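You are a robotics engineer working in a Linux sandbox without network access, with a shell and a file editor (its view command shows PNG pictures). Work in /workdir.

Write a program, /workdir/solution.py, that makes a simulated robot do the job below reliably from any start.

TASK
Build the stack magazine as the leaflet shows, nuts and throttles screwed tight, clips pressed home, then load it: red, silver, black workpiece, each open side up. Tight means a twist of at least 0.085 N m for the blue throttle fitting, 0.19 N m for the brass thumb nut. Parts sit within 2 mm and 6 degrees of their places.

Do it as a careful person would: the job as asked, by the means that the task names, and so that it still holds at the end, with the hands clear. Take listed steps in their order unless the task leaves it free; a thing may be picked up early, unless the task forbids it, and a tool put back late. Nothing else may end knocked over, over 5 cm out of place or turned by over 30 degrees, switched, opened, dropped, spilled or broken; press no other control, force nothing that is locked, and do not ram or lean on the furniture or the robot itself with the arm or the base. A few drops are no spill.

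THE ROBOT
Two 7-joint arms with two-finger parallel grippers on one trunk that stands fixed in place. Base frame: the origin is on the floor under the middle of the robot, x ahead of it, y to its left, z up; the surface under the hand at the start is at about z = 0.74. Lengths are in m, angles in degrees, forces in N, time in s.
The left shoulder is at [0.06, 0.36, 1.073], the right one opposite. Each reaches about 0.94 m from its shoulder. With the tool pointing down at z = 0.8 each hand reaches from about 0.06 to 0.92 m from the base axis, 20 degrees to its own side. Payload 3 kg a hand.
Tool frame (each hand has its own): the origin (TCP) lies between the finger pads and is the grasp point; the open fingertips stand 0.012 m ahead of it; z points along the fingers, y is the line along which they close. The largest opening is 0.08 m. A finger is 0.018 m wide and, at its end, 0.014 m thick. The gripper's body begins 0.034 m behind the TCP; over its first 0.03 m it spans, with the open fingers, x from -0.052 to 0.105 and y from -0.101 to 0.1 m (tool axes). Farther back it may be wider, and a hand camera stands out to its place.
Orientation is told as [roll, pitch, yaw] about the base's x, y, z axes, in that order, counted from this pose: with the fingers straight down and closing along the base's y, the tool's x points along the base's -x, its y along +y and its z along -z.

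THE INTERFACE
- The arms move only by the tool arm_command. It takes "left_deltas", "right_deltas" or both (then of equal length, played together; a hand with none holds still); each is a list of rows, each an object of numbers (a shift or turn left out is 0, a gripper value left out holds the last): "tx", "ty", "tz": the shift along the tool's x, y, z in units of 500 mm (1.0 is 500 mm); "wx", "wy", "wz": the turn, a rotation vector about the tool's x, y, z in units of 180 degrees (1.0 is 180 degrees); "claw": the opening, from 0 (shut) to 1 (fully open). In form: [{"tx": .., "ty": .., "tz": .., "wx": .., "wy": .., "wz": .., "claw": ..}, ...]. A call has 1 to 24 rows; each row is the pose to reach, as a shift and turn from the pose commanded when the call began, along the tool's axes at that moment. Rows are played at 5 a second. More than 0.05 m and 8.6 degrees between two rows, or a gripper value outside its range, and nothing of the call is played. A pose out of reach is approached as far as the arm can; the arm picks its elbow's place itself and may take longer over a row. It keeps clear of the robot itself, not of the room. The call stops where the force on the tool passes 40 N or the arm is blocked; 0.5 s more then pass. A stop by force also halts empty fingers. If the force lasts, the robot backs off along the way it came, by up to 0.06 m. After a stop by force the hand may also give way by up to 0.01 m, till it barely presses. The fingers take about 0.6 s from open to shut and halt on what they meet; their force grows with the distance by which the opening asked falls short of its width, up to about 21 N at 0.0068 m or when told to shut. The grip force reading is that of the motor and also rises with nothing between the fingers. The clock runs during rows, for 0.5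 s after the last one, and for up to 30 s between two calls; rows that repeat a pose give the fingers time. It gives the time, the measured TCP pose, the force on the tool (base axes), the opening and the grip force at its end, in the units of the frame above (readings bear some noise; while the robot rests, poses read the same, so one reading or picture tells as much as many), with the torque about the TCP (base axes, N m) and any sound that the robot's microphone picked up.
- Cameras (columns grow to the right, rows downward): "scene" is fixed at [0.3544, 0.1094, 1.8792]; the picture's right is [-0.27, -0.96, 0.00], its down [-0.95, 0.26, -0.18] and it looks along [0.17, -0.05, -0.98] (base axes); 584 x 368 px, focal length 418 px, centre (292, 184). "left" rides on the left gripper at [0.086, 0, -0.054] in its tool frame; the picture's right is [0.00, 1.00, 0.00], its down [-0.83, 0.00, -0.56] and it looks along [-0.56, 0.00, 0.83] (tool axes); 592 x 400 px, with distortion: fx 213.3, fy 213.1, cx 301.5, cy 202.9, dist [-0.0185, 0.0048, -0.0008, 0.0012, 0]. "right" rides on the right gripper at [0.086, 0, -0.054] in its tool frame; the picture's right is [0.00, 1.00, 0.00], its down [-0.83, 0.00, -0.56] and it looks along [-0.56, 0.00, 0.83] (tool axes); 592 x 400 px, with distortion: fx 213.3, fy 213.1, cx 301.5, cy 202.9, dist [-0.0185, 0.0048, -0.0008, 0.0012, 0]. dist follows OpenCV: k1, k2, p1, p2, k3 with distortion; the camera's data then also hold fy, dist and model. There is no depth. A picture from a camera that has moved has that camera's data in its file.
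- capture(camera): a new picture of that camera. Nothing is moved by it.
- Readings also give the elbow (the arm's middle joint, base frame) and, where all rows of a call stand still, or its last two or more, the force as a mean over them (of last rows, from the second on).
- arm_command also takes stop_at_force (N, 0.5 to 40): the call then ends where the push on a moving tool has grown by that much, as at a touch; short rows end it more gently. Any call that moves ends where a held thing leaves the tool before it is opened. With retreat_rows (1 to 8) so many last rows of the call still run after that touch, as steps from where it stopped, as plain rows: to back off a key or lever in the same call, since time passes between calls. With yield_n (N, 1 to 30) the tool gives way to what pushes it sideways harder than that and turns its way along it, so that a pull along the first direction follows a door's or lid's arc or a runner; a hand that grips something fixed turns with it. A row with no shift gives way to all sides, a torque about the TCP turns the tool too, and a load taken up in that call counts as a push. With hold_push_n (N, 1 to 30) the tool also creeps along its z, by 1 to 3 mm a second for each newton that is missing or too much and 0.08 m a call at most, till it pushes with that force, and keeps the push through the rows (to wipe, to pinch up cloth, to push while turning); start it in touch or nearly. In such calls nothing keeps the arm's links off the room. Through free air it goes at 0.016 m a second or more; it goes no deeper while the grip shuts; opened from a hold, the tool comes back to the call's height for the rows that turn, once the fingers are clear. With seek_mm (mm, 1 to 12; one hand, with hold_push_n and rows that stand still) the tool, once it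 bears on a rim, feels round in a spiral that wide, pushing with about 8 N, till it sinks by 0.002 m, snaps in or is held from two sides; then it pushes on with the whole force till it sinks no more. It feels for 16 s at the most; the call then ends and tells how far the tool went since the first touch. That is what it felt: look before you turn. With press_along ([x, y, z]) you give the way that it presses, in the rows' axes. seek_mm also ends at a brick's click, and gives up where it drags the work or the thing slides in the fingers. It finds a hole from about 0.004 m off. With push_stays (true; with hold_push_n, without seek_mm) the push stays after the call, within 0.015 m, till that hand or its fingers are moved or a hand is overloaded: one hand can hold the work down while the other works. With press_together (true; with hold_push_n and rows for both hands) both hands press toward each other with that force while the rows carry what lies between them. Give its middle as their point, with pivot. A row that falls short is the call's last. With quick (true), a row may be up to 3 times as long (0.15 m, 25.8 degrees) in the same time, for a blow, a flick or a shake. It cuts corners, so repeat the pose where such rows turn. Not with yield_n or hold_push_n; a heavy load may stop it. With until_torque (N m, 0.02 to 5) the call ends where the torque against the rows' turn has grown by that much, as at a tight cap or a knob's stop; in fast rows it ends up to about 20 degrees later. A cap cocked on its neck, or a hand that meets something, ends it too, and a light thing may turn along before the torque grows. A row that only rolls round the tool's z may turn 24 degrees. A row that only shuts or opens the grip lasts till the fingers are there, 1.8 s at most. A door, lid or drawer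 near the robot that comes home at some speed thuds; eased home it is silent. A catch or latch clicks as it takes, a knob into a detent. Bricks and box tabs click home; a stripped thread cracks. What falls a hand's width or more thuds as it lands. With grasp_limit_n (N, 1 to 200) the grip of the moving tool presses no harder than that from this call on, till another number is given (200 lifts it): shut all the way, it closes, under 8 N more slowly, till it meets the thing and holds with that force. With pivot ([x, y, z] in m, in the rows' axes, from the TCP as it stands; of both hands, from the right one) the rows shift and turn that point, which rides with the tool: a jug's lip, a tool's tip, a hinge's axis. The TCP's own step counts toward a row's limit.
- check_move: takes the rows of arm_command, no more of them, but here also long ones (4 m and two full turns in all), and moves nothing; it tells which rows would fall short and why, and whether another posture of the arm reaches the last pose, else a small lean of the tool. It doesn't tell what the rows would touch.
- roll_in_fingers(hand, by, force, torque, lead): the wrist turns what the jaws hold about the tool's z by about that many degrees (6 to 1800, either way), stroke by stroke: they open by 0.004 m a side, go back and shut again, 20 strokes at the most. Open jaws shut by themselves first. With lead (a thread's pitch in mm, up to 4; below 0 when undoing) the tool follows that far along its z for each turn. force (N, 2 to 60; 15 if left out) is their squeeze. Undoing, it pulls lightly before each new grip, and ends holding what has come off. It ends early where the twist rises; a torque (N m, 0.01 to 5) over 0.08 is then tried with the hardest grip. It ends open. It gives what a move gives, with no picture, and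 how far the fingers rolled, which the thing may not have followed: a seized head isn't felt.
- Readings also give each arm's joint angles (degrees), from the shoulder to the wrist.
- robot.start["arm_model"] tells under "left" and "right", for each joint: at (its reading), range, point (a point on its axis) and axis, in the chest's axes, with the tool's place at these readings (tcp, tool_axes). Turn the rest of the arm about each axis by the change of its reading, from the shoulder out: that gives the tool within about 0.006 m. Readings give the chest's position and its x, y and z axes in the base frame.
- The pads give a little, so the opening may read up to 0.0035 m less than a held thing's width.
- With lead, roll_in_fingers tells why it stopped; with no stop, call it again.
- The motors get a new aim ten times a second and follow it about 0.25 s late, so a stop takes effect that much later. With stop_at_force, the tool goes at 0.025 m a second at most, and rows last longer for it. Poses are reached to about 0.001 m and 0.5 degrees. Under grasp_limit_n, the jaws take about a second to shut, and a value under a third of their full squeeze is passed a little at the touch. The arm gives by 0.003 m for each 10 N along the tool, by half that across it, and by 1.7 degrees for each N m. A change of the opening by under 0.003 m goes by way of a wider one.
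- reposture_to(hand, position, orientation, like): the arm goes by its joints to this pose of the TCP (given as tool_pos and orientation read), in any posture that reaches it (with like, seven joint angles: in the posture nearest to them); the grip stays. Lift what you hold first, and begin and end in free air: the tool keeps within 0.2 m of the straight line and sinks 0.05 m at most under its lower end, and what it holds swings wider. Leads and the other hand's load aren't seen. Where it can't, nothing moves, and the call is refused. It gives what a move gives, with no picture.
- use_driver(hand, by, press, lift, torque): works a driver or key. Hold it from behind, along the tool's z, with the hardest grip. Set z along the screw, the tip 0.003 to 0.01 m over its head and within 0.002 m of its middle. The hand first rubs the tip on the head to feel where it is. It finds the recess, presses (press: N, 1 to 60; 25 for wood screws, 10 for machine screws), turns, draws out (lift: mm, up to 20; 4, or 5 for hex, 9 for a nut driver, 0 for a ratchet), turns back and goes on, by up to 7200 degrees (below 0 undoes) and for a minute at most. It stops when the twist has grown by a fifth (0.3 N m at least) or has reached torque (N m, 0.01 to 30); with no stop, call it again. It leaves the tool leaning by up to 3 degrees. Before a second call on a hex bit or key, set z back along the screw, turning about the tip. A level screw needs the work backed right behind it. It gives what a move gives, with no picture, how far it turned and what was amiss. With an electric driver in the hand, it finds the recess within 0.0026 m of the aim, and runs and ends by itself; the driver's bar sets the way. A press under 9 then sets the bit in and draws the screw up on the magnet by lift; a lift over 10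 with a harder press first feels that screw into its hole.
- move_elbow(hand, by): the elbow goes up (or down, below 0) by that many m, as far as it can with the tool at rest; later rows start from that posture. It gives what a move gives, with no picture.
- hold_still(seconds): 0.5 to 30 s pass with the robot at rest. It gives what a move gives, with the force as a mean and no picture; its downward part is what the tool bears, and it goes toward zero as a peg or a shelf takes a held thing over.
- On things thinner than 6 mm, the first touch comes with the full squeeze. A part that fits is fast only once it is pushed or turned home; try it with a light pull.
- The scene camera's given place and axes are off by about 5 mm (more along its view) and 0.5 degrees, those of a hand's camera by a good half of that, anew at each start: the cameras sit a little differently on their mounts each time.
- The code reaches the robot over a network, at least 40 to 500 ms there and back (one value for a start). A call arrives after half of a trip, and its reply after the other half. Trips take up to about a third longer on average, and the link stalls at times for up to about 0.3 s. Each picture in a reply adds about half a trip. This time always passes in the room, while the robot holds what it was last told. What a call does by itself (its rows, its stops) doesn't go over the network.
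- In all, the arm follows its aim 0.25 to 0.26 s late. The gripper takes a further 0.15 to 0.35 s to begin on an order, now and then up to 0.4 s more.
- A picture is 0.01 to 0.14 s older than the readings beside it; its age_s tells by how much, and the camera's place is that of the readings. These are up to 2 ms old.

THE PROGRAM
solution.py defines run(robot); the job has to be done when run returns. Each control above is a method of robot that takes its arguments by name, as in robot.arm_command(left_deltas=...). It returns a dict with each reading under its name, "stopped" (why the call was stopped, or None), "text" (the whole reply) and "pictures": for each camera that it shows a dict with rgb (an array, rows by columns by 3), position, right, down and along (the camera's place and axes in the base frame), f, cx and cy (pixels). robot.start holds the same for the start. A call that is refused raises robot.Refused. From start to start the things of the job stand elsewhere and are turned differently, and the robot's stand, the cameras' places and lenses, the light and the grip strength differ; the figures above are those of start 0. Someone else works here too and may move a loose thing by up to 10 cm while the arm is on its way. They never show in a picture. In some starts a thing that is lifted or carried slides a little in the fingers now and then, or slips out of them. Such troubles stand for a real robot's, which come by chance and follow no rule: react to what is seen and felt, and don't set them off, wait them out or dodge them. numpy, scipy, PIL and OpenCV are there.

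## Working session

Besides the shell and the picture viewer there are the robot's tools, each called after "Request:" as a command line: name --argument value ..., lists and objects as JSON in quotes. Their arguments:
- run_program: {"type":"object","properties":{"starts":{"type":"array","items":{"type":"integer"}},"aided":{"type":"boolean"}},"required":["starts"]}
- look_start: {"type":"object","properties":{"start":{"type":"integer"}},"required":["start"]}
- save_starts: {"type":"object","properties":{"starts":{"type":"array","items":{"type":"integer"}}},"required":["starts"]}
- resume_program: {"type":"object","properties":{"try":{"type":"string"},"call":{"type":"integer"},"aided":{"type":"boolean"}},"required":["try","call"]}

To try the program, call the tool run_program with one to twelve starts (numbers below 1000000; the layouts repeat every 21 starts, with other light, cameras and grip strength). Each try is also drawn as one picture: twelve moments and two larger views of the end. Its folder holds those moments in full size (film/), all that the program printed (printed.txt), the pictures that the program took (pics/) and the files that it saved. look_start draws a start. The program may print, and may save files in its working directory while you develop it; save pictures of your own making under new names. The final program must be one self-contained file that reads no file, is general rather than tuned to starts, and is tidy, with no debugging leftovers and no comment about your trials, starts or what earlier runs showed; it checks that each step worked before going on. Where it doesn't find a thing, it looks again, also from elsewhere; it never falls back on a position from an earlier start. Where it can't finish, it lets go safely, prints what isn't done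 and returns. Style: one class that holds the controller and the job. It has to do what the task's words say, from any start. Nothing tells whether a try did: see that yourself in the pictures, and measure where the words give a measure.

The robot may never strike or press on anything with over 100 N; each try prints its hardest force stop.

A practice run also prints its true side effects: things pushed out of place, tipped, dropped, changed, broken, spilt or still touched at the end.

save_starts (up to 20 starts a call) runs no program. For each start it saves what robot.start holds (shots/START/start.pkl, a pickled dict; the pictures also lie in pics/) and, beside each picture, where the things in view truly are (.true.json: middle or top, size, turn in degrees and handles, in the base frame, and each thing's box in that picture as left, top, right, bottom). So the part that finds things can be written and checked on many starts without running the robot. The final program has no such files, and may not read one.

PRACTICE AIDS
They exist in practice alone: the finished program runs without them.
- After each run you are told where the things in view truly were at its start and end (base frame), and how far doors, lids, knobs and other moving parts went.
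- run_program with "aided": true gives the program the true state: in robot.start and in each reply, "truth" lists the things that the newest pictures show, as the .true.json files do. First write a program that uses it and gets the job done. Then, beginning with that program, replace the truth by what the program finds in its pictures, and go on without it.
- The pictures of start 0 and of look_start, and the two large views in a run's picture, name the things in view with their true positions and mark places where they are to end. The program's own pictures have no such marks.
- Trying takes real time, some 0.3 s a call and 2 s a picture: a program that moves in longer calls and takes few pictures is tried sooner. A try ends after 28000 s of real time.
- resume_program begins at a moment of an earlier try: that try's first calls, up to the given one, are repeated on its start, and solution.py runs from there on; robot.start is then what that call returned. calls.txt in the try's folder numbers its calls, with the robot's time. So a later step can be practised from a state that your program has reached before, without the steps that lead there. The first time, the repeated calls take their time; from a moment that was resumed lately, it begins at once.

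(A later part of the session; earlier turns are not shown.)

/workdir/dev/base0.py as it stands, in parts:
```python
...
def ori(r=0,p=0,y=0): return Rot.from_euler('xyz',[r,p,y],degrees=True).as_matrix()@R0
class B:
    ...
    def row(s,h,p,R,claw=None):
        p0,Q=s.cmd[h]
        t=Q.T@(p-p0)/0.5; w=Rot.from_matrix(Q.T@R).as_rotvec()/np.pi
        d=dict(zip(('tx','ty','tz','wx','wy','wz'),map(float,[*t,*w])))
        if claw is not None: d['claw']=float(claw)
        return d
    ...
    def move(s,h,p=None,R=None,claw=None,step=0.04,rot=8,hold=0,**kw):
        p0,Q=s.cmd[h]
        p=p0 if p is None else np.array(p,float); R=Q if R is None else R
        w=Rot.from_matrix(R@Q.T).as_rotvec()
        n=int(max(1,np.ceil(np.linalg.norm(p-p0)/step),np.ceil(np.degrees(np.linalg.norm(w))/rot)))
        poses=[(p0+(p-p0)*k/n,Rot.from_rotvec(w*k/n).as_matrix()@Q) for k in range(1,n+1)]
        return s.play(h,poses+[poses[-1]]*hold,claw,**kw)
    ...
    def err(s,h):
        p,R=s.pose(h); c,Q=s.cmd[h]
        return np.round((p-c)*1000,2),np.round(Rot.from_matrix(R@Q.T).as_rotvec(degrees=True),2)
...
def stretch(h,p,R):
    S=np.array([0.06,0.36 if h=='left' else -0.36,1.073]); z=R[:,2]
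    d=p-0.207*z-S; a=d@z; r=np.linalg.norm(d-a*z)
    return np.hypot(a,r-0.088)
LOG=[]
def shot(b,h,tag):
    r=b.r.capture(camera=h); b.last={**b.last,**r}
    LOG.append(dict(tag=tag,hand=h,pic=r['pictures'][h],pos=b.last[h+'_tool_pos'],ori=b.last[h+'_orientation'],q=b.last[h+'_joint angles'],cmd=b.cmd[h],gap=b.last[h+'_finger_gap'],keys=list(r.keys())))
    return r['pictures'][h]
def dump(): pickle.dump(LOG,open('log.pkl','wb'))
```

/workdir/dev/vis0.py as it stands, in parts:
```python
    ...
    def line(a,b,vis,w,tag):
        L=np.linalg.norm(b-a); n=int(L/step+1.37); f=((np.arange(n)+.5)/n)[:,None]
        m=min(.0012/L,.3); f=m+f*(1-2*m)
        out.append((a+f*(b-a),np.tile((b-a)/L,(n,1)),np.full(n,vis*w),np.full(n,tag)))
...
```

Request:
run_program --starts '[0]'

```text
start 0: the program ran to its end; ended at 88 s after 69 calls; force stops 0; side effects: none; picture: runs/005_start0/film.png
truly, at the start (base frame, m): feeder base plate middle [0.7, 0.075, 0.771], turned -90.0 degrees; gold guide rail middle [0.74, 0.362, 0.753], turned -90.0 degrees; gold guide rail middle [0.886, 0.417, 0.753], turned 89.0 degrees; white pusher middle [0.678, 0.366, 0.751], turned -77.0 degrees; orange link pin middle [0.505, 0.301, 0.756], turned -92.0 degrees; red end stop middle [0.839, 0.37, 0.756], turned -179.0 degrees; blue tube bridge middle [0.843, -0.229, 0.75], turned 39.0 degrees; clear magazine tube middle [0.595, -0.113, 0.775], turned 138.0 degrees; red workpiece middle [0.526, -0.235, 0.752], turned 150.0 degrees; silver workpiece middle [0.713, -0.173, 0.752], turned 11.0 degrees; black workpiece middle [0.603, -0.253, 0.752], turned -51.0 degrees; push cylinder middle [0.555, 0.32, 0.751], turned -97.0 degrees; blue throttle fitting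 middle [0.789, -0.08, 0.757], turned 171.0 degrees; blue throttle fitting middle [0.623, 0.08, 0.757], turned 8.0 degrees; black reed switch middle [0.543, 0.022, 0.772], turned -91.0 degrees; black reed switch middle [0.542, -0.024, 0.772], turned -91.0 degrees
truly, at the end (base frame, m): feeder base plate middle [0.693, 0.075, 0.771], turned -92.0 degrees; gold guide rail middle [0.74, 0.362, 0.753], turned -90.0 degrees; gold guide rail middle [0.886, 0.417, 0.753], turned 89.0 degrees; white pusher middle [0.678, 0.366, 0.751], turned -77.0 degrees; orange link pin middle [0.505, 0.301, 0.756], turned -92.0 degrees; red end stop middle [0.839, 0.37, 0.756], turned -179.0 degrees; blue tube bridge middle [0.843, -0.229, 0.75], turned 39.0 degrees; clear magazine tube middle [0.595, -0.113, 0.775], turned 138.0 degrees; silver workpiece middle [0.713, -0.173, 0.752], turned 11.0 degrees; push cylinder middle [0.555, 0.32, 0.751], turned -97.0 degrees; blue throttle fitting middle [0.789, -0.08, 0.757], turned 171.0 degrees; blue throttle fitting middle [0.623, 0.08, 0.757], turned 8.0 degrees; black reed switch middle [0.543, 0.022, 0.772], turned -91.0 degrees; black reed switch middle [0.542, -0.024, 0.772], turned -91.0 degrees; green light sensor middle [0.606, 0.382, 0.752], turned 14.0 degrees; brass thumb nut middle [0.605, 0.01, 0.751], turned -24.0 degrees
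, 13.9, 76.3, -15.8, 47.5, -53.1]
right_elbow: [0.3473, -0.2395, 1.1723]
right joints allow a turn about the tool's z of: [200.0, -170.0]
chest position: [-0.0, -0.0001, 1.0731]
chest axes: [[1.0, 0.0, 0.0], [0.0, 1.0, 0.0], [0.0, 0.0, 1.0]]
stopped in row 13 (right hand): the force on the tool changed by as much as was asked; the commanded pose now lies on the row's line, as far along as the tool got
[ 0.3  0.7 -0.1] [0. 0. 0.] [1.0, 0.5, 0.2]
[700.    0.  766.4] [0.3 0.6 1.8] [0. 0. 0.] [-1.7, -1.3, 3.6]
[-3.1  2.6 -0.1] [0. 0. 0.]
STOP stopped in row 22 (right hand): the force on the tool changed by as much as was asked; the commanded pose now lies on the row's line, as far along as the tool got
time: 77.4
left_tool_pos: [0.5009, 0.4509, 1.0495]
left_orientation: [0.0, 0.0, 0.0]
left_ft_force: [-0.5, -1.0, -0.3]
left_moment: [0.0, 0.02, 0.0]
left_finger_gap: 0.0803
left_finger_force: 0.1
left_joint angles: [-5.9, -15.3, -5.5, 138.7, -1.7, 56.5, -10.3]
left_elbow: [0.0557, 0.3656, 1.398]
right_tool_pos: [0.773, 0.0003, 0.7523]
right_orientation: [-0.1, -0.2, 90.2]
right_ft_force: [-0.4, 0.6, 2.7]
right_moment: [-0.03, 0.02, 0.01]
right_finger_gap: 0.0
right_finger_force: 16.5
right_joint angles: [26.1, 83.1, 2.2, 29.3, -2.2, 67.4, -63.0]
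right_elbow: [0.351, -0.2145, 1.0313]
right hand out of reach, approached as far as the arm can: row 21 (row 21: the arm is stretched; short by 0.005 m and 0.0 degrees)
right joints allow a turn about the tool's z of: [180.0, -150.0]
chest position: [-0.0001, -0.0001, 1.0731]
chest axes: [[1.0, 0.0, 0.0001], [0.0, 1.0, 0.0], [-0.0001, 0.0, 1.0]]
stopped in row 22 (right hand): the force on the tool changed by as much as was asked; the commanded pose now lies on the row's line, as far along as the tool got
[772.   -0.9 754. ] [-0.6, -0.3, -0.1]
[767.8  -0.7 755. ] [-0.2 -1.  -1.3] [0. 0. 0.] [1.0, -0.6, 0.3]
[764.   -0.9 755.4] [ 1.  -1.2 -0.9] [0. 0. 0.] [0.6, -0.3, -0.5]
[760.3  -0.8 755.3] [ 2.3 -1.1 -1. ] [ 0.  -0.2 -0.1] [4.5, 0.1, 0.1]
[756.   -1.4 756.5] [ 3.  -1.7  0.2] [ 0.1 -0.3 -0.1] [6.8, 0.2, 0.5]
[751.3  -2.  757.1] [ 3.3 -2.3  0.8] [ 0.1 -0.3 -0.1] [7.0, -1.5, 0.9]
{'stopped': None, 'text': 'right hand would fall short: row 1 (row 1: the arm is stretched; short by 0.126 m and 0.0 degrees; no clear posture reaches the last pose from here)', 'right hand would fall short': 'row 1 (row 1: the arm is stretched; short by 0.126 m and 0.0 degrees; no clear posture reaches the last pose from here)', 'pictures': {}}
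```

```bash
cd /workdir; grep -v -E "^(left_|chest|right_elbow|right_joint)" runs/005_start0/printed.txt | cut -c1-260
```

```text
4.5 [-1.1  1.   1.2] [0.2 0.1 0.3]
hold 5.7 [-1.   0.8  1.3] [0.2 0.1 0.2]
hold 6.8 [-1.   0.8  1.3] [0.2 0.1 0.2]
hold 8.1 [-1.   0.8  1.2] [0.2 0.1 0.2]
still [-1.   0.8  1.3] [0.2 0.1 0.2]
0 0.5 [0. 0. 0.] [-1.5  0.8  1.3] [0.2 0.1 0.2]
0 0.5 [ 1.1 -0.3  0. ] [-0.9  0.5  1.3] [0.2 0.1 0.2]
0 0.5 [ 0.9  0.5 -0.7] [-0.5  1.   0.6] [0.2 0.1 0.2]
0 0.5 [0.1 0.  0.2] [-0.9  1.   0.8] [0.2 0.1 0.2]
0 -0.5 [-0.2 -0.8 -0.2] [-0.6  0.2  0.6] [0.2 0.1 0.2]
0 -0.5 [0. 0. 0.] [-0.1  0.2  0.6] [0.2 0.1 0.2]
0 -0.5 [-1.1  0.1  0. ] [-0.7  0.3  0.6] [0.2 0.1 0.2]
0 -0.5 [ 0.   0.  -0.2] [-0.2  0.3  0.4] [0.2 0.1 0.2]
0 -0.5 [-0.2 -0.9  0.1] [ 0.1 -0.6  0.5] [0.2 0.1 0.2]
0 -0.5 [-0.1  0.  -0.1] [ 0.5 -0.6  0.4] [0.2 0.1 0.2]
0 2 [1.2 0.6 0.1] [-0.3 -0.   0.5] [0.2 0.1 0.2]
0 2 [ 1.7 -0.3 -0.9] [-0.6 -0.3 -0.4] [0.2 0.1 0.2]
0 -2 [-1.7  0.4  0.2] [-0.3  0.1 -0.2] [0.2 0.1 0.2]
1 0.5 [0. 0. 0.] [-0.3 -0.4 -0.2] [0.2 0.1 0.2]
1 0.5 [0.8 1.1 0.4] [0.5 0.2 0.2] [0.2 0.1 0.2]
1 0.5 [ 0.  -0.1  0.1] [ 0.5 -0.4  0.3] [0.2 0.1 0.2]
1 0.5 [-1.4  0.9  0.3] [-0.9 -0.   0.6] [0.2 0.1 0.2]
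1 -0.5 [ 0.2 -0.1  0.3] [-0.7  0.4  0.9] [0.2 0.1 0.2]
1 -0.5 [ 0.  -1.1  0.1] [-0.7 -0.2  1. ] [0.2 0.1 0.2]
1 -0.5 [-0.1  0.  -0.1] [-0.8  0.3  0.9] [0.2 0.1 0.2]
1 -0.5 [0.  0.1 0. ] [-0.8  0.9  0.9] [0.2 0.1 0.2]
1 -0.5 [-0.2 -1.   0.1] [-1.   0.4  1. ] [0.2 0.1 0.2]
1 -0.5 [-0.1  0.  -0.1] [-1.1  0.9  0.9] [0.2 0.1 0.2]
1 2 [ 0.5  1.8 -0.1] [-0.6  0.7  0.8] [0.2 0.1 0.2]
1 2 [-0.5  1.5 -0.3] [-1.1  0.2  0.5] [0.2 0.1 0.2]
1 -2 [ 0.2 -2.7  0.3] [-0.9 -0.5  0.8] [0.2 0.1 0.2]
2 0.5 [ 0.   0.1 -0.1] [-0.9 -0.4  0.2] [0.2 0.1 0.2]
2 0.5 [0.4 1.2 1. ] [-0.5  0.8  0.7] [0.2 0.1 0.2]
2 0.5 [-0.3 -0.5 -0.3] [-0.8  0.3 -0.1] [0.2 0.1 0.2]
2 0.5 [ 0.8 -0.1  0. ] [-0.   0.2 -0.6] [0.2 0.1 0.2]
2 -0.5 [ 1.  -0.3  0. ] [ 1.  -0.1 -0.1] [0.2 0.1 0.2]
2 -0.5 [ 0.1 -0.1 -1. ] [ 1.1 -0.2 -0.6] [0.2 0.1 0.2]
2 -0.5 [0. 0. 0.] [ 1.1 -0.2 -0.1] [0.2 0.1 0.2]
2 -0.5 [-1.1  0.3 -0.9] [-0.   0.1 -0.5] [0.2 0.1 0.2]
2 -0.5 [0. 0. 0.] [-0.   0.1  0. ] [0.2 0.1 0.2]
2 -0.5 [ 1.1 -0.3 -0.2] [ 1.1 -0.2  0.3] [0.2 0.1 0.2]
2 2 [-0.1 -0.1  2. ] [ 1.  -0.3  0.3] [0.2 0.1 0.2]
2 2 [-0.1  0.2  1.3] [ 0.9 -0.1 -0.4] [0.2 0.1 0.2]
2 -2 [ 0.   0.  -1.2] [ 0.9 -0.1  0.4] [0.2 0.1 0.2]
down 52.2 [0.1 0.5 0.5] [0.2 0.1 0.2]
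down 53.6 [ 0.3 -0.1  0.2] [0.2 0.1 0.2]
down 55.0 [ 0.2 -0.3  0.8] [0.2 0.1 0.2]
down 56.4 [-0.9  0.9 -0.1] [0.2 0.1 0.2]
up [ 0.1  2.6 -0.7] [0.2 0.1 0.2]
down 60.8 [-0.7  0.4  0.2] [0.2 0.1 0.2] time: 60.8
right_tool_pos: [0.7003, -0.0186, 0.8212]
right_orientation: [0.1, -0.2, 90.2]
right_ft_force: [0.0, 0.3, 0.4]
right_moment: [0.02, -0.01, -0.01]
right_finger_gap: 0.0803
right_finger_force: 0.0
right joints allow a turn about the tool's z of: [200.0, -170.0]
up [-0.4  0.4  0.2] [ 0.2 -0.1  0.2] 0.0 16.2
[ 1.1 -0.1  0.4] [ 0.2 -0.1  0.2]
STOP stopped in row 13 (right hand): the force on the tool changed by as much as was asked; the commanded pose now lies on the row's line, as far along as the tool got
time: 67.2
right_tool_pos: [0.6997, -0.0006, 0.7666]
right_orientation: [-0.1, -0.2, 90.2]
right_ft_force: [1.0, 0.4, -0.2]
right_moment: [-0.04, 0.03, 0.01]
right_finger_gap: 0.0
right_finger_force: 16.7
right joints allow a turn about the tool's z of: [200.0, -170.0]
stopped in row 13 (right hand): the force on the tool changed by as much as was asked; the commanded pose now lies on the row's line, as far along as the tool got
[ 0.3  0.7 -0.1] [0. 0. 0.] [1.0, 0.5, 0.2]
[700.    0.  766.4] [0.3 0.6 1.8] [0. 0. 0.] [-1.7, -1.3, 3.6]
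[-3.1  2.6 -0.1] [0. 0. 0.]
STOP stopped in row 22 (right hand): the force on the tool changed by as much as was asked; the commanded pose now lies on the row's line, as far along as the tool got
time: 77.4
right_tool_pos: [0.773, 0.0003, 0.7523]
right_orientation: [-0.1, -0.2, 90.2]
right_ft_force: [-0.4, 0.6, 2.7]
right_moment: [-0.03, 0.02, 0.01]
right_finger_gap: 0.0
right_finger_force: 16.5
right hand out of reach, approached as far as the arm can: row 21 (row 21: the arm is stretched; short by 0.005 m and 0.0 degrees)
right joints allow a turn about the tool's z of: [180.0, -150.0]
stopped in row 22 (right hand): the force on the tool changed by as much as was asked; the commanded pose now lies on the row's line, as far along as the tool got
[772.   -0.9 754. ] [-0.6, -0.3, -0.1]
[767.8  -0.7 755. ] [-0.2 -1.  -1.3] [0. 0. 0.] [1.0, -0.6, 0.3]
[764.   -0.9 755.4] [ 1.  -1.2 -0.9] [0. 0. 0.] [0.6, -0.3, -0.5]
[760.3  -0.8 755.3] [ 2.3 -1.1 -1. ] [ 0.  -0.2 -0.1] [4.5, 0.1, 0.1]
[756.   -1.4 756.5] [ 3.  -1.7  0.2] [ 0.1 -0.3 -0.1] [6.8, 0.2, 0.5]
[751.3  -2.  757.1] [ 3.3 -2.3  0.8] [ 0.1 -0.3 -0.1] [7.0, -1.5, 0.9]
{'stopped': None, 'text': 'right hand would fall short: row 1 (row 1: the arm is stretched; short by 0.126 m and 0.0 degrees; no clear posture reaches the last pose from here)', 'right hand would fall short': 'row 1 (row 1: the arm is stretched; short by 0.126
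```

```bash
cd /workdir
cat dev/base0.py > solution.py; cat >> solution.py <<'E'
def both(b,tl,tr):
    n=1; T={'left':tl,'right':tr}
    for h in T: n=max(n,int(np.ceil(np.linalg.norm(np.array(T[h])-b.cmd[h][0])/0.045)))
    rows={h+'_deltas':[b.row(h,b.cmd[h][0]+(np.array(T[h])-b.cmd[h][0])*min(k/n,1),b.cmd[h][1]) for k in range(1,n+2)] for h in T}
    b.last=b.r.arm_command(**rows)
    for h in T: b.cmd[h]=(np.array(T[h]),b.cmd[h][1])
    print(b.last['time'],b.last['stopped'],b.err('left'),b.err('right'))
def run(robot):
    b=B(robot)
    tr={}
    def note():
        for t in b.last.get('truth',[]): tr[(t['name'],tuple(t['centre']))]=t
    note()
    both(b,[*b.cmd['left'][0][:2],1.03],[*b.cmd['right'][0][:2],1.03])
    for x,y in((0.38,0.16),(0.38,0.40),(0.58,0.40),(0.76,0.40),(0.76,0.16),(0.58,0.16)):
        both(b,[x,y,1.03],[x,-y,1.03])
        for h in('left','right'): shot(b,h,'survey'); note()
    pl=[t for t in tr.values() if 'plate' in t['name']][0]; c=np.array(pl['centre'])
    both(b,[0.5,0.42,1.0],[0.5,-0.42,1.0])
    for h,s in(('left',1),('right',-1)):
        for yaw,dx,dy in((0,0.0,0.10),(-75*s,-0.01,0.15),(75*s,-0.01,0.11)):
            p=np.array([c[0]+dx,c[1]+s*dy,0.87]); R=ori(0,0,yaw)
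            while stretch(h,p,R)>0.70: p[0]-=0.01
            b.move(h,p,R,hold=1,step=0.045); shot(b,h,'plate'); note()
        b.move(h,[0.5,0.42*s,1.0],ori(),step=0.045)
    pickle.dump(dict(log=LOG,truth=list(tr.values()),start=robot.start),open('log.pkl','wb'))
E
```

```text
(no output)
```

Request:
run_program --starts '[1,2,3,4,5,6,7,8,9,10,11,12]' --aided true

```text
start 1: the program ran to its end; ended at 41 s after 34 calls; force stops 0; side effects: none; picture: runs/006_start1/film.png
truly, at the start (base frame, m): feeder base plate middle [0.67, 0.041, 0.771], turned -91.0 degrees; gold guide rail middle [0.883, 0.305, 0.753], turned -11.0 degrees; gold guide rail middle [0.439, 0.279, 0.753], turned -101.0 degrees; white pusher middle [0.649, 0.369, 0.751], turned 24.0 degrees; orange link pin middle [0.755, 0.137, 0.756], turned -103.0 degrees; red end stop middle [0.744, 0.319, 0.756], turned 130.0 degrees; blue tube bridge middle [0.72, -0.25, 0.75], turned -90.0 degrees; clear magazine tube middle [0.598, -0.197, 0.775], turned 1.0 degrees; red workpiece middle [0.721, -0.402, 0.752], turned 114.0 degrees; silver workpiece middle [0.443, -0.259, 0.752], turned 83.0 degrees; black workpiece middle [0.571, -0.133, 0.752], turned -178.0 degrees; push cylinder middle [0.561, 0.34, 0.751], turned -93.0 degrees; blue throttle fitting middle [0.588, -0.079, 0.757], turned -112.0 degrees; blue throttle fitting middle [0.43, 0.004, 0.757], turned -101.0 degrees; black reed switch middle [0.485, 0.0, 0.772], turned -88.0 degrees; black reed switch middle [0.487, -0.046, 0.772], turned -88.0 degrees
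truly, at the end (base frame, m): feeder base plate middle [0.67, 0.041, 0.771], turned -91.0 degrees; gold guide rail middle [0.883, 0.305, 0.753], turned -11.0 degrees; gold guide rail middle [0.439, 0.279, 0.753], turned -101.0 degrees; white pusher middle [0.649, 0.369, 0.751], turned 24.0 degrees; orange link pin middle [0.755, 0.137, 0.756], turned -103.0 degrees; red end stop middle [0.744, 0.319, 0.756], turned 130.0 degrees; blue tube bridge middle [0.72, -0.25, 0.75], turned -90.0 degrees; clear magazine tube middle [0.598, -0.197, 0.775], turned 1.0 degrees; red workpiece middle [0.721, -0.402, 0.752], turned 114.0 degrees; silver workpiece middle [0.443, -0.259, 0.752], turned 83.0 degrees; black workpiece middle [0.571, -0.133, 0.752], turned -178.0 degrees; push cylinder middle [0.561, 0.34, 0.751], turned -93.0 degrees; blue throttle fitting middle [0.588, -0.079, 0.757], turned -112.0 degrees; blue throttle fitting middle [0.43, 0.004, 0.757], turned -101.0 degrees; black reed switch middle [0.485, 0.0, 0.772], turned -88.0 degrees; black reed switch middle [0.487, -0.046, 0.772], turned -88.0 degrees
1.0 None (array([ 0.1, -0.4,  0. ]), array([ 0. ,  0. , -0.1])) (array([-0.4, -0.3,  0.6]), array([0., 0., 0.]))
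2.5 None (array([-0.4,  0.9,  0.1]), array([ 0. , -0.1,  0. ])) (array([ 1.5, -2.3,  1.6]), array([ 0. , -0.1,  0. ]))
4.7 None (array([-1.2,  0.3,  0.2]), array([-0.1,  0. ,  0. ])) (array([ 1. , -1.7, -0.5]), array([0.1, 0. , 0. ]))
6.9 None (array([-0.5,  0.3, -1.7]), array([0., 0., 0.])) (array([-0.3, -1.6,  2.5]), array([0., 0., 0.]))
8.8 None (array([ 0.1, -1.4,  1.3]), array([0. , 0.1, 0. ])) (array([ 0.3, -0.9, -0.5]), array([0. , 0.1, 0. ]))
11.0 None (array([-2.6,  1.2,  0.7]), array([0.1, 0. , 0. ])) (array([-0.2, -0.9,  0.4]), array([-0.1,  0. ,  0. ]))
13.1 None (array([ 1.1,  0.1, -0.9]), array([0., 0., 0.])) (array([-1.1, -1.6,  1.6]), array([0., 0., 0.]))
15.4 None (array([0.5, 0.4, 1.8]), array([ 0. ,  0. , -0.1])) (array([-1.1, -0.3,  3.1]), array([0., 0., 0.]))

start 2: the program ran to its end; ended at 58 s after 34 calls; force stops 0; side effects: none; picture: runs/006_start2/film.png
truly, at the start (base frame, m): feeder base plate middle [0.7, -0.075, 0.771], turned -90.0 degrees; gold guide rail middle [0.695, 0.293, 0.753], turned 2.0 degrees; gold guide rail middle [0.931, 0.197, 0.753], turned 21.0 degrees; white pusher middle [0.62, 0.184, 0.751], turned -138.0 degrees; orange link pin middle [0.617, -0.072, 0.756], turned 56.0 degrees; red end stop middle [0.553, 0.086, 0.756], turned -97.0 degrees; blue tube bridge middle [0.851, -0.395, 0.75], turned -39.0 degrees; clear magazine tube middle [0.618, -0.422, 0.775], turned 51.0 degrees; red workpiece middle [0.483, -0.112, 0.752], turned -115.0 degrees; silver workpiece middle [0.652, -0.315, 0.752], turned 46.0 degrees; black workpiece middle [0.746, -0.346, 0.752], turned -105.0 degrees; push cylinder middle [0.536, 0.221, 0.751], turned -87.0 degrees; blue throttle fitting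 middle [0.462, 0.209, 0.757], turned 95.0 degrees; blue throttle fitting middle [0.618, -0.027, 0.757], turned -111.0 degrees; black reed switch middle [0.559, -0.124, 0.772], turned -90.0 degrees; black reed switch middle [0.559, -0.17, 0.772], turned -90.0 degrees
truly, at the end (base frame, m): feeder base plate middle [0.7, -0.075, 0.771], turned -90.0 degrees; gold guide rail middle [0.695, 0.293, 0.753], turned 2.0 degrees; gold guide rail middle [0.931, 0.197, 0.753], turned 21.0 degrees; white pusher middle [0.62, 0.184, 0.751], turned -138.0 degrees; orange link pin middle [0.617, -0.072, 0.756], turned 56.0 degrees; red end stop middle [0.553, 0.086, 0.756], turned -97.0 degrees; blue tube bridge middle [0.851, -0.395, 0.75], turned -39.0 degrees; clear magazine tube middle [0.618, -0.422, 0.775], turned 51.0 degrees; red workpiece middle [0.483, -0.112, 0.752], turned -115.0 degrees; silver workpiece middle [0.652, -0.315, 0.752], turned 46.0 degrees; black workpiece middle [0.746, -0.346, 0.752], turned -105.0 degrees; push cylinder middle [0.536, 0.221, 0.751], turned -87.0 degrees; blue throttle fitting middle [0.462, 0.209, 0.757], turned 95.0 degrees; blue throttle fitting middle [0.618, -0.027, 0.757], turned -111.0 degrees; black reed switch middle [0.559, -0.124, 0.772], turned -90.0 degrees; black reed switch middle [0.559, -0.17, 0.772], turned -90.0 degrees
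1.3 None (array([ 0.5, -0.3,  0. ]), array([0., 0., 0.])) (array([-0.2,  0.1, -0.1]), array([0., 0., 0.]))
3.2 None (array([-0.4,  0.7,  0.2]), array([0., 0., 0.])) (array([ 0. , -0.1, -0.2]), array([0., 0., 0.]))
6.7 None (array([-0.4, -0.8,  0.5]), array([-0.1,  0. ,  0. ])) (array([0. , 0.4, 0.6]), array([0.1, 0. , 0. ]))
10.2 None (array([0.6, 0.5, 0.4]), array([0., 0., 0.])) (array([-0.4,  0.5, -0.6]), array([0., 0., 0.]))
13.5 None (array([ 0. , -0.2, -0.2]), array([0. , 0.1, 0. ])) (array([ 0.4,  0.7, -0.3]), array([0. , 0.1, 0. ]))
17.0 None (array([-0.2, -1.4,  0.2]), array([0.1, 0. , 0. ])) (array([0.3, 0.9, 0.1]), array([0., 0., 0.]))
21.1 None (array([ 0. , -0.3, -1.1]), array([0., 0., 0.])) (array([0.1, 0.4, 1.1]), array([0., 0., 0.]))
24.8 None (array([-0.3, -0.3,  0.1]), array([0., 0., 0.])) (array([ 0.7, -0.7,  0.3]), array([0.1, 0. , 0. ]))

start 3: the program ran to its end; ended at 51 s after 34 calls; force stops 0; side effects: none; picture: runs/006_start3/film.png
truly, at the start (base frame, m): feeder base plate middle [0.788, -0.019, 0.771], turned -83.0 degrees; gold guide rail middle [0.671, 0.371, 0.753], turned -2.0 degrees; gold guide rail middle [0.89, 0.321, 0.753], turned -2.0 degrees; white pusher middle [0.631, 0.245, 0.751], turned -72.0 degrees; orange link pin middle [0.681, -0.019, 0.756], turned 48.0 degrees; red end stop middle [0.669, 0.137, 0.756], turned -139.0 degrees; blue tube bridge middle [0.778, -0.316, 0.75], turned 11.0 degrees; clear magazine tube middle [0.657, -0.243, 0.775], turned -51.0 degrees; red workpiece middle [0.933, -0.393, 0.752], turned 115.0 degrees; silver workpiece middle [0.655, -0.359, 0.752], turned 72.0 degrees; black workpiece middle [0.573, -0.299, 0.752], turned -56.0 degrees; push cylinder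 middle [0.526, 0.094, 0.751], turned -83.0 degrees; blue throttle fitting middle [0.682, 0.041, 0.757], turned 132.0 degrees; blue throttle fitting middle [0.688, 0.08, 0.757], turned -83.0 degrees; black reed switch middle [0.595, -0.067, 0.772], turned -90.0 degrees; black reed switch middle [0.595, -0.113, 0.772], turned -90.0 degrees
truly, at the end (base frame, m): feeder base plate middle [0.788, -0.019, 0.771], turned -83.0 degrees; gold guide rail middle [0.671, 0.371, 0.753], turned -2.0 degrees; gold guide rail middle [0.89, 0.321, 0.753], turned -2.0 degrees; white pusher middle [0.631, 0.245, 0.751], turned -72.0 degrees; orange link pin middle [0.681, -0.019, 0.756], turned 48.0 degrees; red end stop middle [0.669, 0.137, 0.756], turned -139.0 degrees; blue tube bridge middle [0.778, -0.316, 0.75], turned 11.0 degrees; clear magazine tube middle [0.657, -0.243, 0.775], turned -51.0 degrees; red workpiece middle [0.933, -0.393, 0.752], turned 115.0 degrees; silver workpiece middle [0.655, -0.359, 0.752], turned 72.0 degrees; black workpiece middle [0.573, -0.299, 0.752], turned -56.0 degrees; push cylinder middle [0.526, 0.094, 0.751], turned -83.0 degrees; blue throttle fitting middle [0.682, 0.041, 0.757], turned 132.0 degrees; blue throttle fitting middle [0.688, 0.08, 0.757], turned -83.0 degrees; black reed switch middle [0.595, -0.067, 0.772], turned -90.0 degrees; black reed switch middle [0.595, -0.113, 0.772], turned -90.0 degrees
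1.1 None (array([ 0.3, -0.4, -0.3]), array([0., 0., 0.])) (array([-0.4,  0.2,  0.2]), array([0., 0., 0.]))
3.0 None (array([ 0.3, -0.5,  0.5]), array([ 0. , -0.1,  0.1])) (array([-0.2, -0.8,  0.7]), array([0., 0., 0.]))
5.8 None (array([ 0.1, -0.1,  0.6]), array([-0.1,  0. ,  0. ])) (array([-1.1, -1. , -0.2]), array([0.1, 0. , 0. ]))
8.6 None (array([ 1.5,  0.4, -0.2]), array([0., 0., 0.])) (array([-0.1, -0.4, -1.3]), array([0. , 0. , 0.1]))
11.2 None (array([0.1, 1.1, 0.2]), array([-0. ,  0.1,  0.1])) (array([-0.4, -0.8, -0.9]), array([0. , 0.1, 0. ]))
13.9 None (array([-0.9, -1.6, -0.4]), array([0., 0., 0.])) (array([-0.7,  1.3, -0.8]), array([-0.1, -0. ,  0.1]))
17.2 None (array([-0.2, -0.4, -0.1]), array([0., 0., 0.])) (array([0.1, 0.4, 0.7]), array([0. , 0. , 0.1]))
20.2 None (array([-0.4,  0.3,  0.6]), array([-0.1,  0. ,  0. ])) (array([ 0.2, -0.6,  0.6]), array([0. , 0. , 0.1]))

start 4: the program ran to its end; ended at 43 s after 34 calls; force stops 0; side effects: none; picture: runs/006_start4/film.png
truly, at the start (base frame, m): feeder base plate middle [0.768, -0.006, 0.771], turned -90.0 degrees; gold guide rail middle [0.893, 0.284, 0.753], turned -86.0 degrees; gold guide rail middle [0.785, 0.292, 0.753], turned -76.0 degrees; white pusher middle [0.647, 0.169, 0.751], turned 175.0 degrees; orange link pin middle [0.682, -0.166, 0.756], turned 129.0 degrees; red end stop middle [0.684, 0.041, 0.756], turned 17.0 degrees; blue tube bridge middle [0.896, -0.379, 0.75], turned 24.0 degrees; clear magazine tube middle [0.711, -0.259, 0.775], turned -173.0 degrees; red workpiece middle [0.608, -0.238, 0.752], turned 97.0 degrees; silver workpiece middle [0.77, -0.351, 0.752], turned -39.0 degrees; black workpiece middle [0.669, -0.371, 0.752],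 turned 173.0 degrees; push cylinder middle [0.523, 0.113, 0.751], turned -86.0 degrees; blue throttle fitting middle [0.607, 0.226, 0.757], turned -113.0 degrees; blue throttle fitting middle [0.641, 0.109, 0.757], turned -4.0 degrees; black reed switch middle [0.589, -0.072, 0.772], turned -90.0 degrees; black reed switch middle [0.589, -0.118, 0.772], turned -90.0 degrees
truly, at the end (base frame, m): feeder base plate middle [0.768, -0.006, 0.771], turned -90.0 degrees; gold guide rail middle [0.893, 0.284, 0.753], turned -86.0 degrees; gold guide rail middle [0.785, 0.292, 0.753], turned -76.0 degrees; white pusher middle [0.647, 0.169, 0.751], turned 175.0 degrees; orange link pin middle [0.682, -0.166, 0.756], turned 129.0 degrees; red end stop middle [0.684, 0.041, 0.756], turned 17.0 degrees; blue tube bridge middle [0.896, -0.379, 0.75], turned 24.0 degrees; clear magazine tube middle [0.711, -0.259, 0.775], turned -173.0 degrees; red workpiece middle [0.608, -0.238, 0.752], turned 97.0 degrees; silver workpiece middle [0.77, -0.351, 0.752], turned -39.0 degrees; black workpiece middle [0.669, -0.371, 0.752], turned 173.0 degrees; push cylinder middle [0.523, 0.113, 0.751], turned -86.0 degrees; blue throttle fitting middle [0.607, 0.226, 0.757], turned -113.0 degrees; blue throttle fitting middle [0.641, 0.109, 0.757], turned -4.0 degrees; black reed switch middle [0.589, -0.072, 0.772], turned -90.0 degrees; black reed switch middle [0.589, -0.118, 0.772], turned -90.0 degrees
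1.0 None (array([ 0.4,  0. , -0.1]), array([0., 0., 0.])) (array([0.1, 0.6, 0.2]), array([0., 0., 0.]))
2.8 None (array([ 0.1,  0.7, -0.7]), array([0., 0., 0.])) (array([-0.4, -0.5, -1. ]), array([ 0. , -0.1,  0. ]))
5.0 None (array([-0.6,  1.1,  1.4]), array([-0.1,  0. ,  0. ])) (array([ 1.9, -1.3, -0.5]), array([0.1, 0. , 0. ]))
7.2 None (array([-0.4, -0.4,  0.7]), array([0., 0., 0.])) (array([-0.4,  0. , -1.7]), array([0., 0., 0.]))
9.3 None (array([-0.5, -1.2, -1. ]), array([0. , 0.1, 0. ])) (array([ 2.1, -1.7, -0.7]), array([0. , 0.1, 0. ]))
11.5 None (array([-0.7,  0.5, -0.4]), array([0., 0., 0.])) (array([-2.8,  0.2, -1.2]), array([-0.1,  0. ,  0. ]))
13.6 None (array([-0.5, -1. ,  0.5]), array([ 0. , -0.1,  0. ])) (array([ 0.2, -0.8, -1.7]), array([ 0. , -0.1,  0. ]))
16.0 None (array([0.7, 2. , 0.9]), array([-0.1,  0. ,  0. ])) (array([-1.9, -0.9, -0.4]), array([0., 0., 0.]))

start 5: the program ran to its end; ended at 48 s after 34 calls; force stops 0; side effects: none; picture: runs/006_start5/film.png
truly, at the start (base frame, m): feeder base plate middle [0.707, 0.034, 0.771], turned -89.0 degrees; gold guide rail middle [0.693, 0.405, 0.753], turned 2.0 degrees; gold guide rail middle [0.923, 0.315, 0.753], turned 163.0 degrees; white pusher middle [0.55, 0.335, 0.751], turned 106.0 degrees; orange link pin middle [0.591, 0.153, 0.756], turned 127.0 degrees; red end stop middle [0.703, 0.314, 0.756], turned -3.0 degrees; blue tube bridge middle [0.762, -0.216, 0.75], turned -92.0 degrees; clear magazine tube middle [0.698, -0.317, 0.775], turned -78.0 degrees; red workpiece middle [0.585, -0.153, 0.752], turned -158.0 degrees; silver workpiece middle [0.799, -0.324, 0.752], turned 81.0 degrees; black workpiece middle [0.546, -0.224, 0.752], turned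 81.0 degrees; push cylinder middle [0.618, 0.276, 0.751], turned -97.0 degrees; blue throttle fitting middle [0.58, 0.047, 0.757], turned 111.0 degrees; blue throttle fitting middle [0.802, 0.312, 0.757], turned 72.0 degrees; black reed switch middle [0.527, 0.005, 0.772], turned -90.0 degrees; black reed switch middle [0.527, -0.041, 0.772], turned -90.0 degrees
truly, at the end (base frame, m): feeder base plate middle [0.707, 0.034, 0.771], turned -89.0 degrees; gold guide rail middle [0.693, 0.405, 0.753], turned 2.0 degrees; gold guide rail middle [0.923, 0.315, 0.753], turned 163.0 degrees; white pusher middle [0.55, 0.335, 0.751], turned 106.0 degrees; orange link pin middle [0.591, 0.153, 0.756], turned 127.0 degrees; red end stop middle [0.703, 0.314, 0.756], turned -3.0 degrees; blue tube bridge middle [0.762, -0.216, 0.75], turned -92.0 degrees; clear magazine tube middle [0.698, -0.317, 0.775], turned -78.0 degrees; red workpiece middle [0.585, -0.153, 0.752], turned -158.0 degrees; silver workpiece middle [0.799, -0.324, 0.752], turned 81.0 degrees; black workpiece middle [0.546, -0.224, 0.752], turned 81.0 degrees; push cylinder middle [0.618, 0.276, 0.751], turned -97.0 degrees; blue throttle fitting middle [0.58, 0.047, 0.757], turned 111.0 degrees; blue throttle fitting middle [0.802, 0.312, 0.757], turned 72.0 degrees; black reed switch middle [0.527, 0.005, 0.772], turned -90.0 degrees; black reed switch middle [0.527, -0.041, 0.772], turned -90.0 degrees
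1.0 None (array([ 1.3, -1.7,  0.4]), array([0., 0., 0.])) (array([ 0.4, -1.3, -0.1]), array([0., 0., 0.]))
2.9 None (array([-0.5,  1.5, -0.3]), array([0. , 0. , 0.1])) (array([ 0.9, -2.2, -1.2]), array([ 0. , -0.1,  0. ]))
5.6 None (array([-0.3, -0.2,  1.2]), array([-0.1,  0. ,  0. ])) (array([-3.5,  2.3,  0.1]), array([0.1, 0. , 0.1]))
8.2 None (array([ 0.7, -2.9,  0.4]), array([0., 0., 0.])) (array([-1.7, -1.1,  0.6]), array([0., 0., 0.]))
10.8 None (array([-0.4, -2.8,  1.2]), array([0., 0., 0.])) (array([-3.6, -3.8,  4.1]), array([0., 0., 0.]))
13.6 None (array([ 0.2, -0.5, -0.1]), array([0., 0., 0.])) (array([ 2.8, -2.3, -4.1]), array([-0.1,  0. ,  0. ]))
16.0 None (array([ 1.9, -0.7,  0.7]), array([ 0. , -0.1,  0. ])) (array([ 2.5, -0.3, -1.1]), array([ 0. , -0.1,  0.1]))
18.9 None (array([0.2, 3.2, 0.8]), array([-0.1, -0. ,  0.1])) (array([-1.4,  1. ,  0.5]), array([0., 0., 0.]))

start 6: the program ran to its end; ended at 53 s after 34 calls; force stops 0; side effects: none; picture: runs/006_start6/film.png
truly, at the start (base frame, m): feeder base plate middle [0.742, -0.023, 0.771], turned -83.0 degrees; gold guide rail middle [0.656, 0.233, 0.753], turned -157.0 degrees; gold guide rail middle [0.812, 0.31, 0.753], turned 95.0 degrees; white pusher middle [0.913, 0.308, 0.751], turned -115.0 degrees; orange link pin middle [0.474, -0.024, 0.756], turned 156.0 degrees; red end stop middle [0.593, 0.145, 0.756], turned 75.0 degrees; blue tube bridge middle [0.829, -0.306, 0.75], turned -49.0 degrees; clear magazine tube middle [0.489, -0.2, 0.775], turned -144.0 degrees; red workpiece middle [0.564, -0.192, 0.752], turned 108.0 degrees; silver workpiece middle [0.697, -0.268, 0.752], turned -35.0 degrees; black workpiece middle [0.644, -0.34, 0.752],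 turned 169.0 degrees; push cylinder middle [0.61, 0.336, 0.751], turned 177.0 degrees; blue throttle fitting middle [0.627, -0.065, 0.757], turned -64.0 degrees; blue throttle fitting middle [0.623, -0.219, 0.757], turned 107.0 degrees; black reed switch middle [0.533, -0.062, 0.772], turned -88.0 degrees; black reed switch middle [0.535, -0.108, 0.772], turned -88.0 degrees
truly, at the end (base frame, m): feeder base plate middle [0.742, -0.023, 0.771], turned -83.0 degrees; gold guide rail middle [0.656, 0.233, 0.753], turned -157.0 degrees; gold guide rail middle [0.812, 0.31, 0.753], turned 95.0 degrees; white pusher middle [0.913, 0.308, 0.751], turned -115.0 degrees; orange link pin middle [0.474, -0.024, 0.756], turned 156.0 degrees; red end stop middle [0.593, 0.145, 0.756], turned 75.0 degrees; blue tube bridge middle [0.829, -0.306, 0.75], turned -49.0 degrees; clear magazine tube middle [0.489, -0.2, 0.775], turned -144.0 degrees; red workpiece middle [0.564, -0.192, 0.752], turned 108.0 degrees; silver workpiece middle [0.697, -0.268, 0.752], turned -35.0 degrees; black workpiece middle [0.644, -0.34, 0.752], turned 169.0 degrees; push cylinder middle [0.61, 0.336, 0.751], turned 177.0 degrees; blue throttle fitting middle [0.627, -0.065, 0.757], turned -64.0 degrees; blue throttle fitting middle [0.623, -0.219, 0.757], turned 107.0 degrees; black reed switch middle [0.533, -0.062, 0.772], turned -88.0 degrees; black reed switch middle [0.535, -0.108, 0.772], turned -88.0 degrees
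1.1 None (array([-0.2, -0.9,  0. ]), array([0., 0., 0.])) (array([-1.5, -1. , -0.6]), array([0., 0., 0.]))
3.1 None (array([-1. , -1.1,  1.6]), array([ 0. , -0.1,  0. ])) (array([-1.5,  0.6,  1. ]), array([0., 0., 0.]))
6.4 None (array([0.2, 0.2, 1.9]), array([-0.1,  0. ,  0. ])) (array([ 2. , -1.3,  0.1]), array([0.1, 0. , 0. ]))
9.5 None (array([ 0.5,  0.4, -1.1]), array([0., 0., 0.])) (array([ 0.5, -1.8,  0. ]), array([0., 0., 0.]))
12.5 None (array([ 0.1,  0.4, -0.2]), array([0. , 0.1, 0. ])) (array([ 0.5, -2.6,  0.1]), array([0. , 0.1, 0. ]))
15.7 None (array([-1.4, -2.9,  0.6]), array([0.1, 0. , 0. ])) (array([ 1.7, -1. ,  1.1]), array([0., 0., 0.]))
18.8 None (array([-0.7, -0.6,  0.6]), array([0., 0., 0.])) (array([-0.4, -1.3, -0.9]), array([0., 0., 0.]))
22.2 None (array([1.5, 0.3, 1.3]), array([0., 0., 0.])) (array([ 1.2, -0.4, -0.9]), array([0., 0., 0.]))

start 7: the program ran to its end; ended at 43 s after 34 calls; force stops 0; side effects: none; picture: runs/006_start7/film.png
truly, at the start (base frame, m): feeder base plate middle [0.5, -0.025, 0.771], turned -90.0 degrees; gold guide rail middle [0.541, 0.282, 0.753], turned -110.0 degrees; gold guide rail middle [0.614, 0.311, 0.753], turned -99.0 degrees; white pusher middle [0.443, 0.227, 0.751], turned -67.0 degrees; orange link pin middle [0.628, 0.022, 0.756], turned 87.0 degrees; red end stop middle [0.302, 0.328, 0.756], turned -135.0 degrees; blue tube bridge middle [0.713, -0.379, 0.75], turned -66.0 degrees; clear magazine tube middle [0.429, -0.276, 0.775], turned 55.0 degrees; red workpiece middle [0.558, -0.24, 0.752], turned 90.0 degrees; silver workpiece middle [0.323, -0.319, 0.752], turned -149.0 degrees; black workpiece middle [0.594, -0.133, 0.752], turned -95.0 degrees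; push cylinder middle [0.372, 0.292, 0.751], turned 96.0 degrees; blue throttle fitting middle [0.386, -0.206, 0.757], turned 37.0 degrees; blue throttle fitting middle [0.413, 0.074, 0.757], turned -68.0 degrees; black reed switch middle [0.345, -0.067, 0.772], turned -90.0 degrees; black reed switch middle [0.345, -0.113, 0.772], turned -90.0 degrees
truly, at the end (base frame, m): feeder base plate middle [0.5, -0.025, 0.771], turned -90.0 degrees; gold guide rail middle [0.541, 0.282, 0.753], turned -110.0 degrees; gold guide rail middle [0.614, 0.311, 0.753], turned -99.0 degrees; white pusher middle [0.443, 0.227, 0.751], turned -67.0 degrees; orange link pin middle [0.628, 0.022, 0.756], turned 87.0 degrees; red end stop middle [0.302, 0.328, 0.756], turned -135.0 degrees; blue tube bridge middle [0.713, -0.379, 0.75], turned -66.0 degrees; clear magazine tube middle [0.429, -0.276, 0.775], turned 55.0 degrees; red workpiece middle [0.558, -0.24, 0.752], turned 90.0 degrees; silver workpiece middle [0.323, -0.319, 0.752], turned -149.0 degrees; black workpiece middle [0.594, -0.133, 0.752], turned -95.0 degrees; push cylinder middle [0.372, 0.292, 0.751], turned 96.0 degrees; blue throttle fitting middle [0.386, -0.206, 0.757], turned 37.0 degrees; blue throttle fitting middle [0.413, 0.074, 0.757], turned -68.0 degrees; black reed switch middle [0.345, -0.067, 0.772], turned -90.0 degrees; black reed switch middle [0.345, -0.113, 0.772], turned -90.0 degrees
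1.0 None (array([-0.9, -0.9, -0.2]), array([0. , 0. , 0.1])) (array([-2. , -1.8, -0.1]), array([0. , 0. , 0.1]))
2.6 None (array([ 0.9, -1.4, -0.5]), array([ 0. , -0.1,  0.1])) (array([ 0.6, -2.3, -0.4]), array([-0.1, -0. ,  0.1]))
5.0 None (array([ 2.1, -0.1, -0.9]), array([-0.1,  0. ,  0. ])) (array([-2.6,  0.7,  0.5]), array([0.1, 0. , 0.1]))
7.2 None (array([-0.8, -1.5,  1.3]), array([0., 0., 0.])) (array([2.5, 1.4, 0.8]), array([0. , 0. , 0.1]))
9.6 None (array([-2.2,  0.5, -0.2]), array([0. , 0. , 0.1])) (array([ 1.1, -0.3,  0.8]), array([0. , 0. , 0.1]))
11.9 None (array([-2.9, -0.7, -1.6]), array([0., 0., 0.])) (array([-0.7,  1.8,  0.8]), array([0., 0., 0.]))
14.2 None (array([ 0.1, -1.9,  0.1]), array([0., 0., 0.])) (array([-0.7, -0.8, -0.9]), array([0. , 0. , 0.1]))
16.7 None (array([ 1.2,  0.7, -2.7]), array([0., 0., 0.])) (array([0., 1., 0.]), array([0., 0., 0.]))

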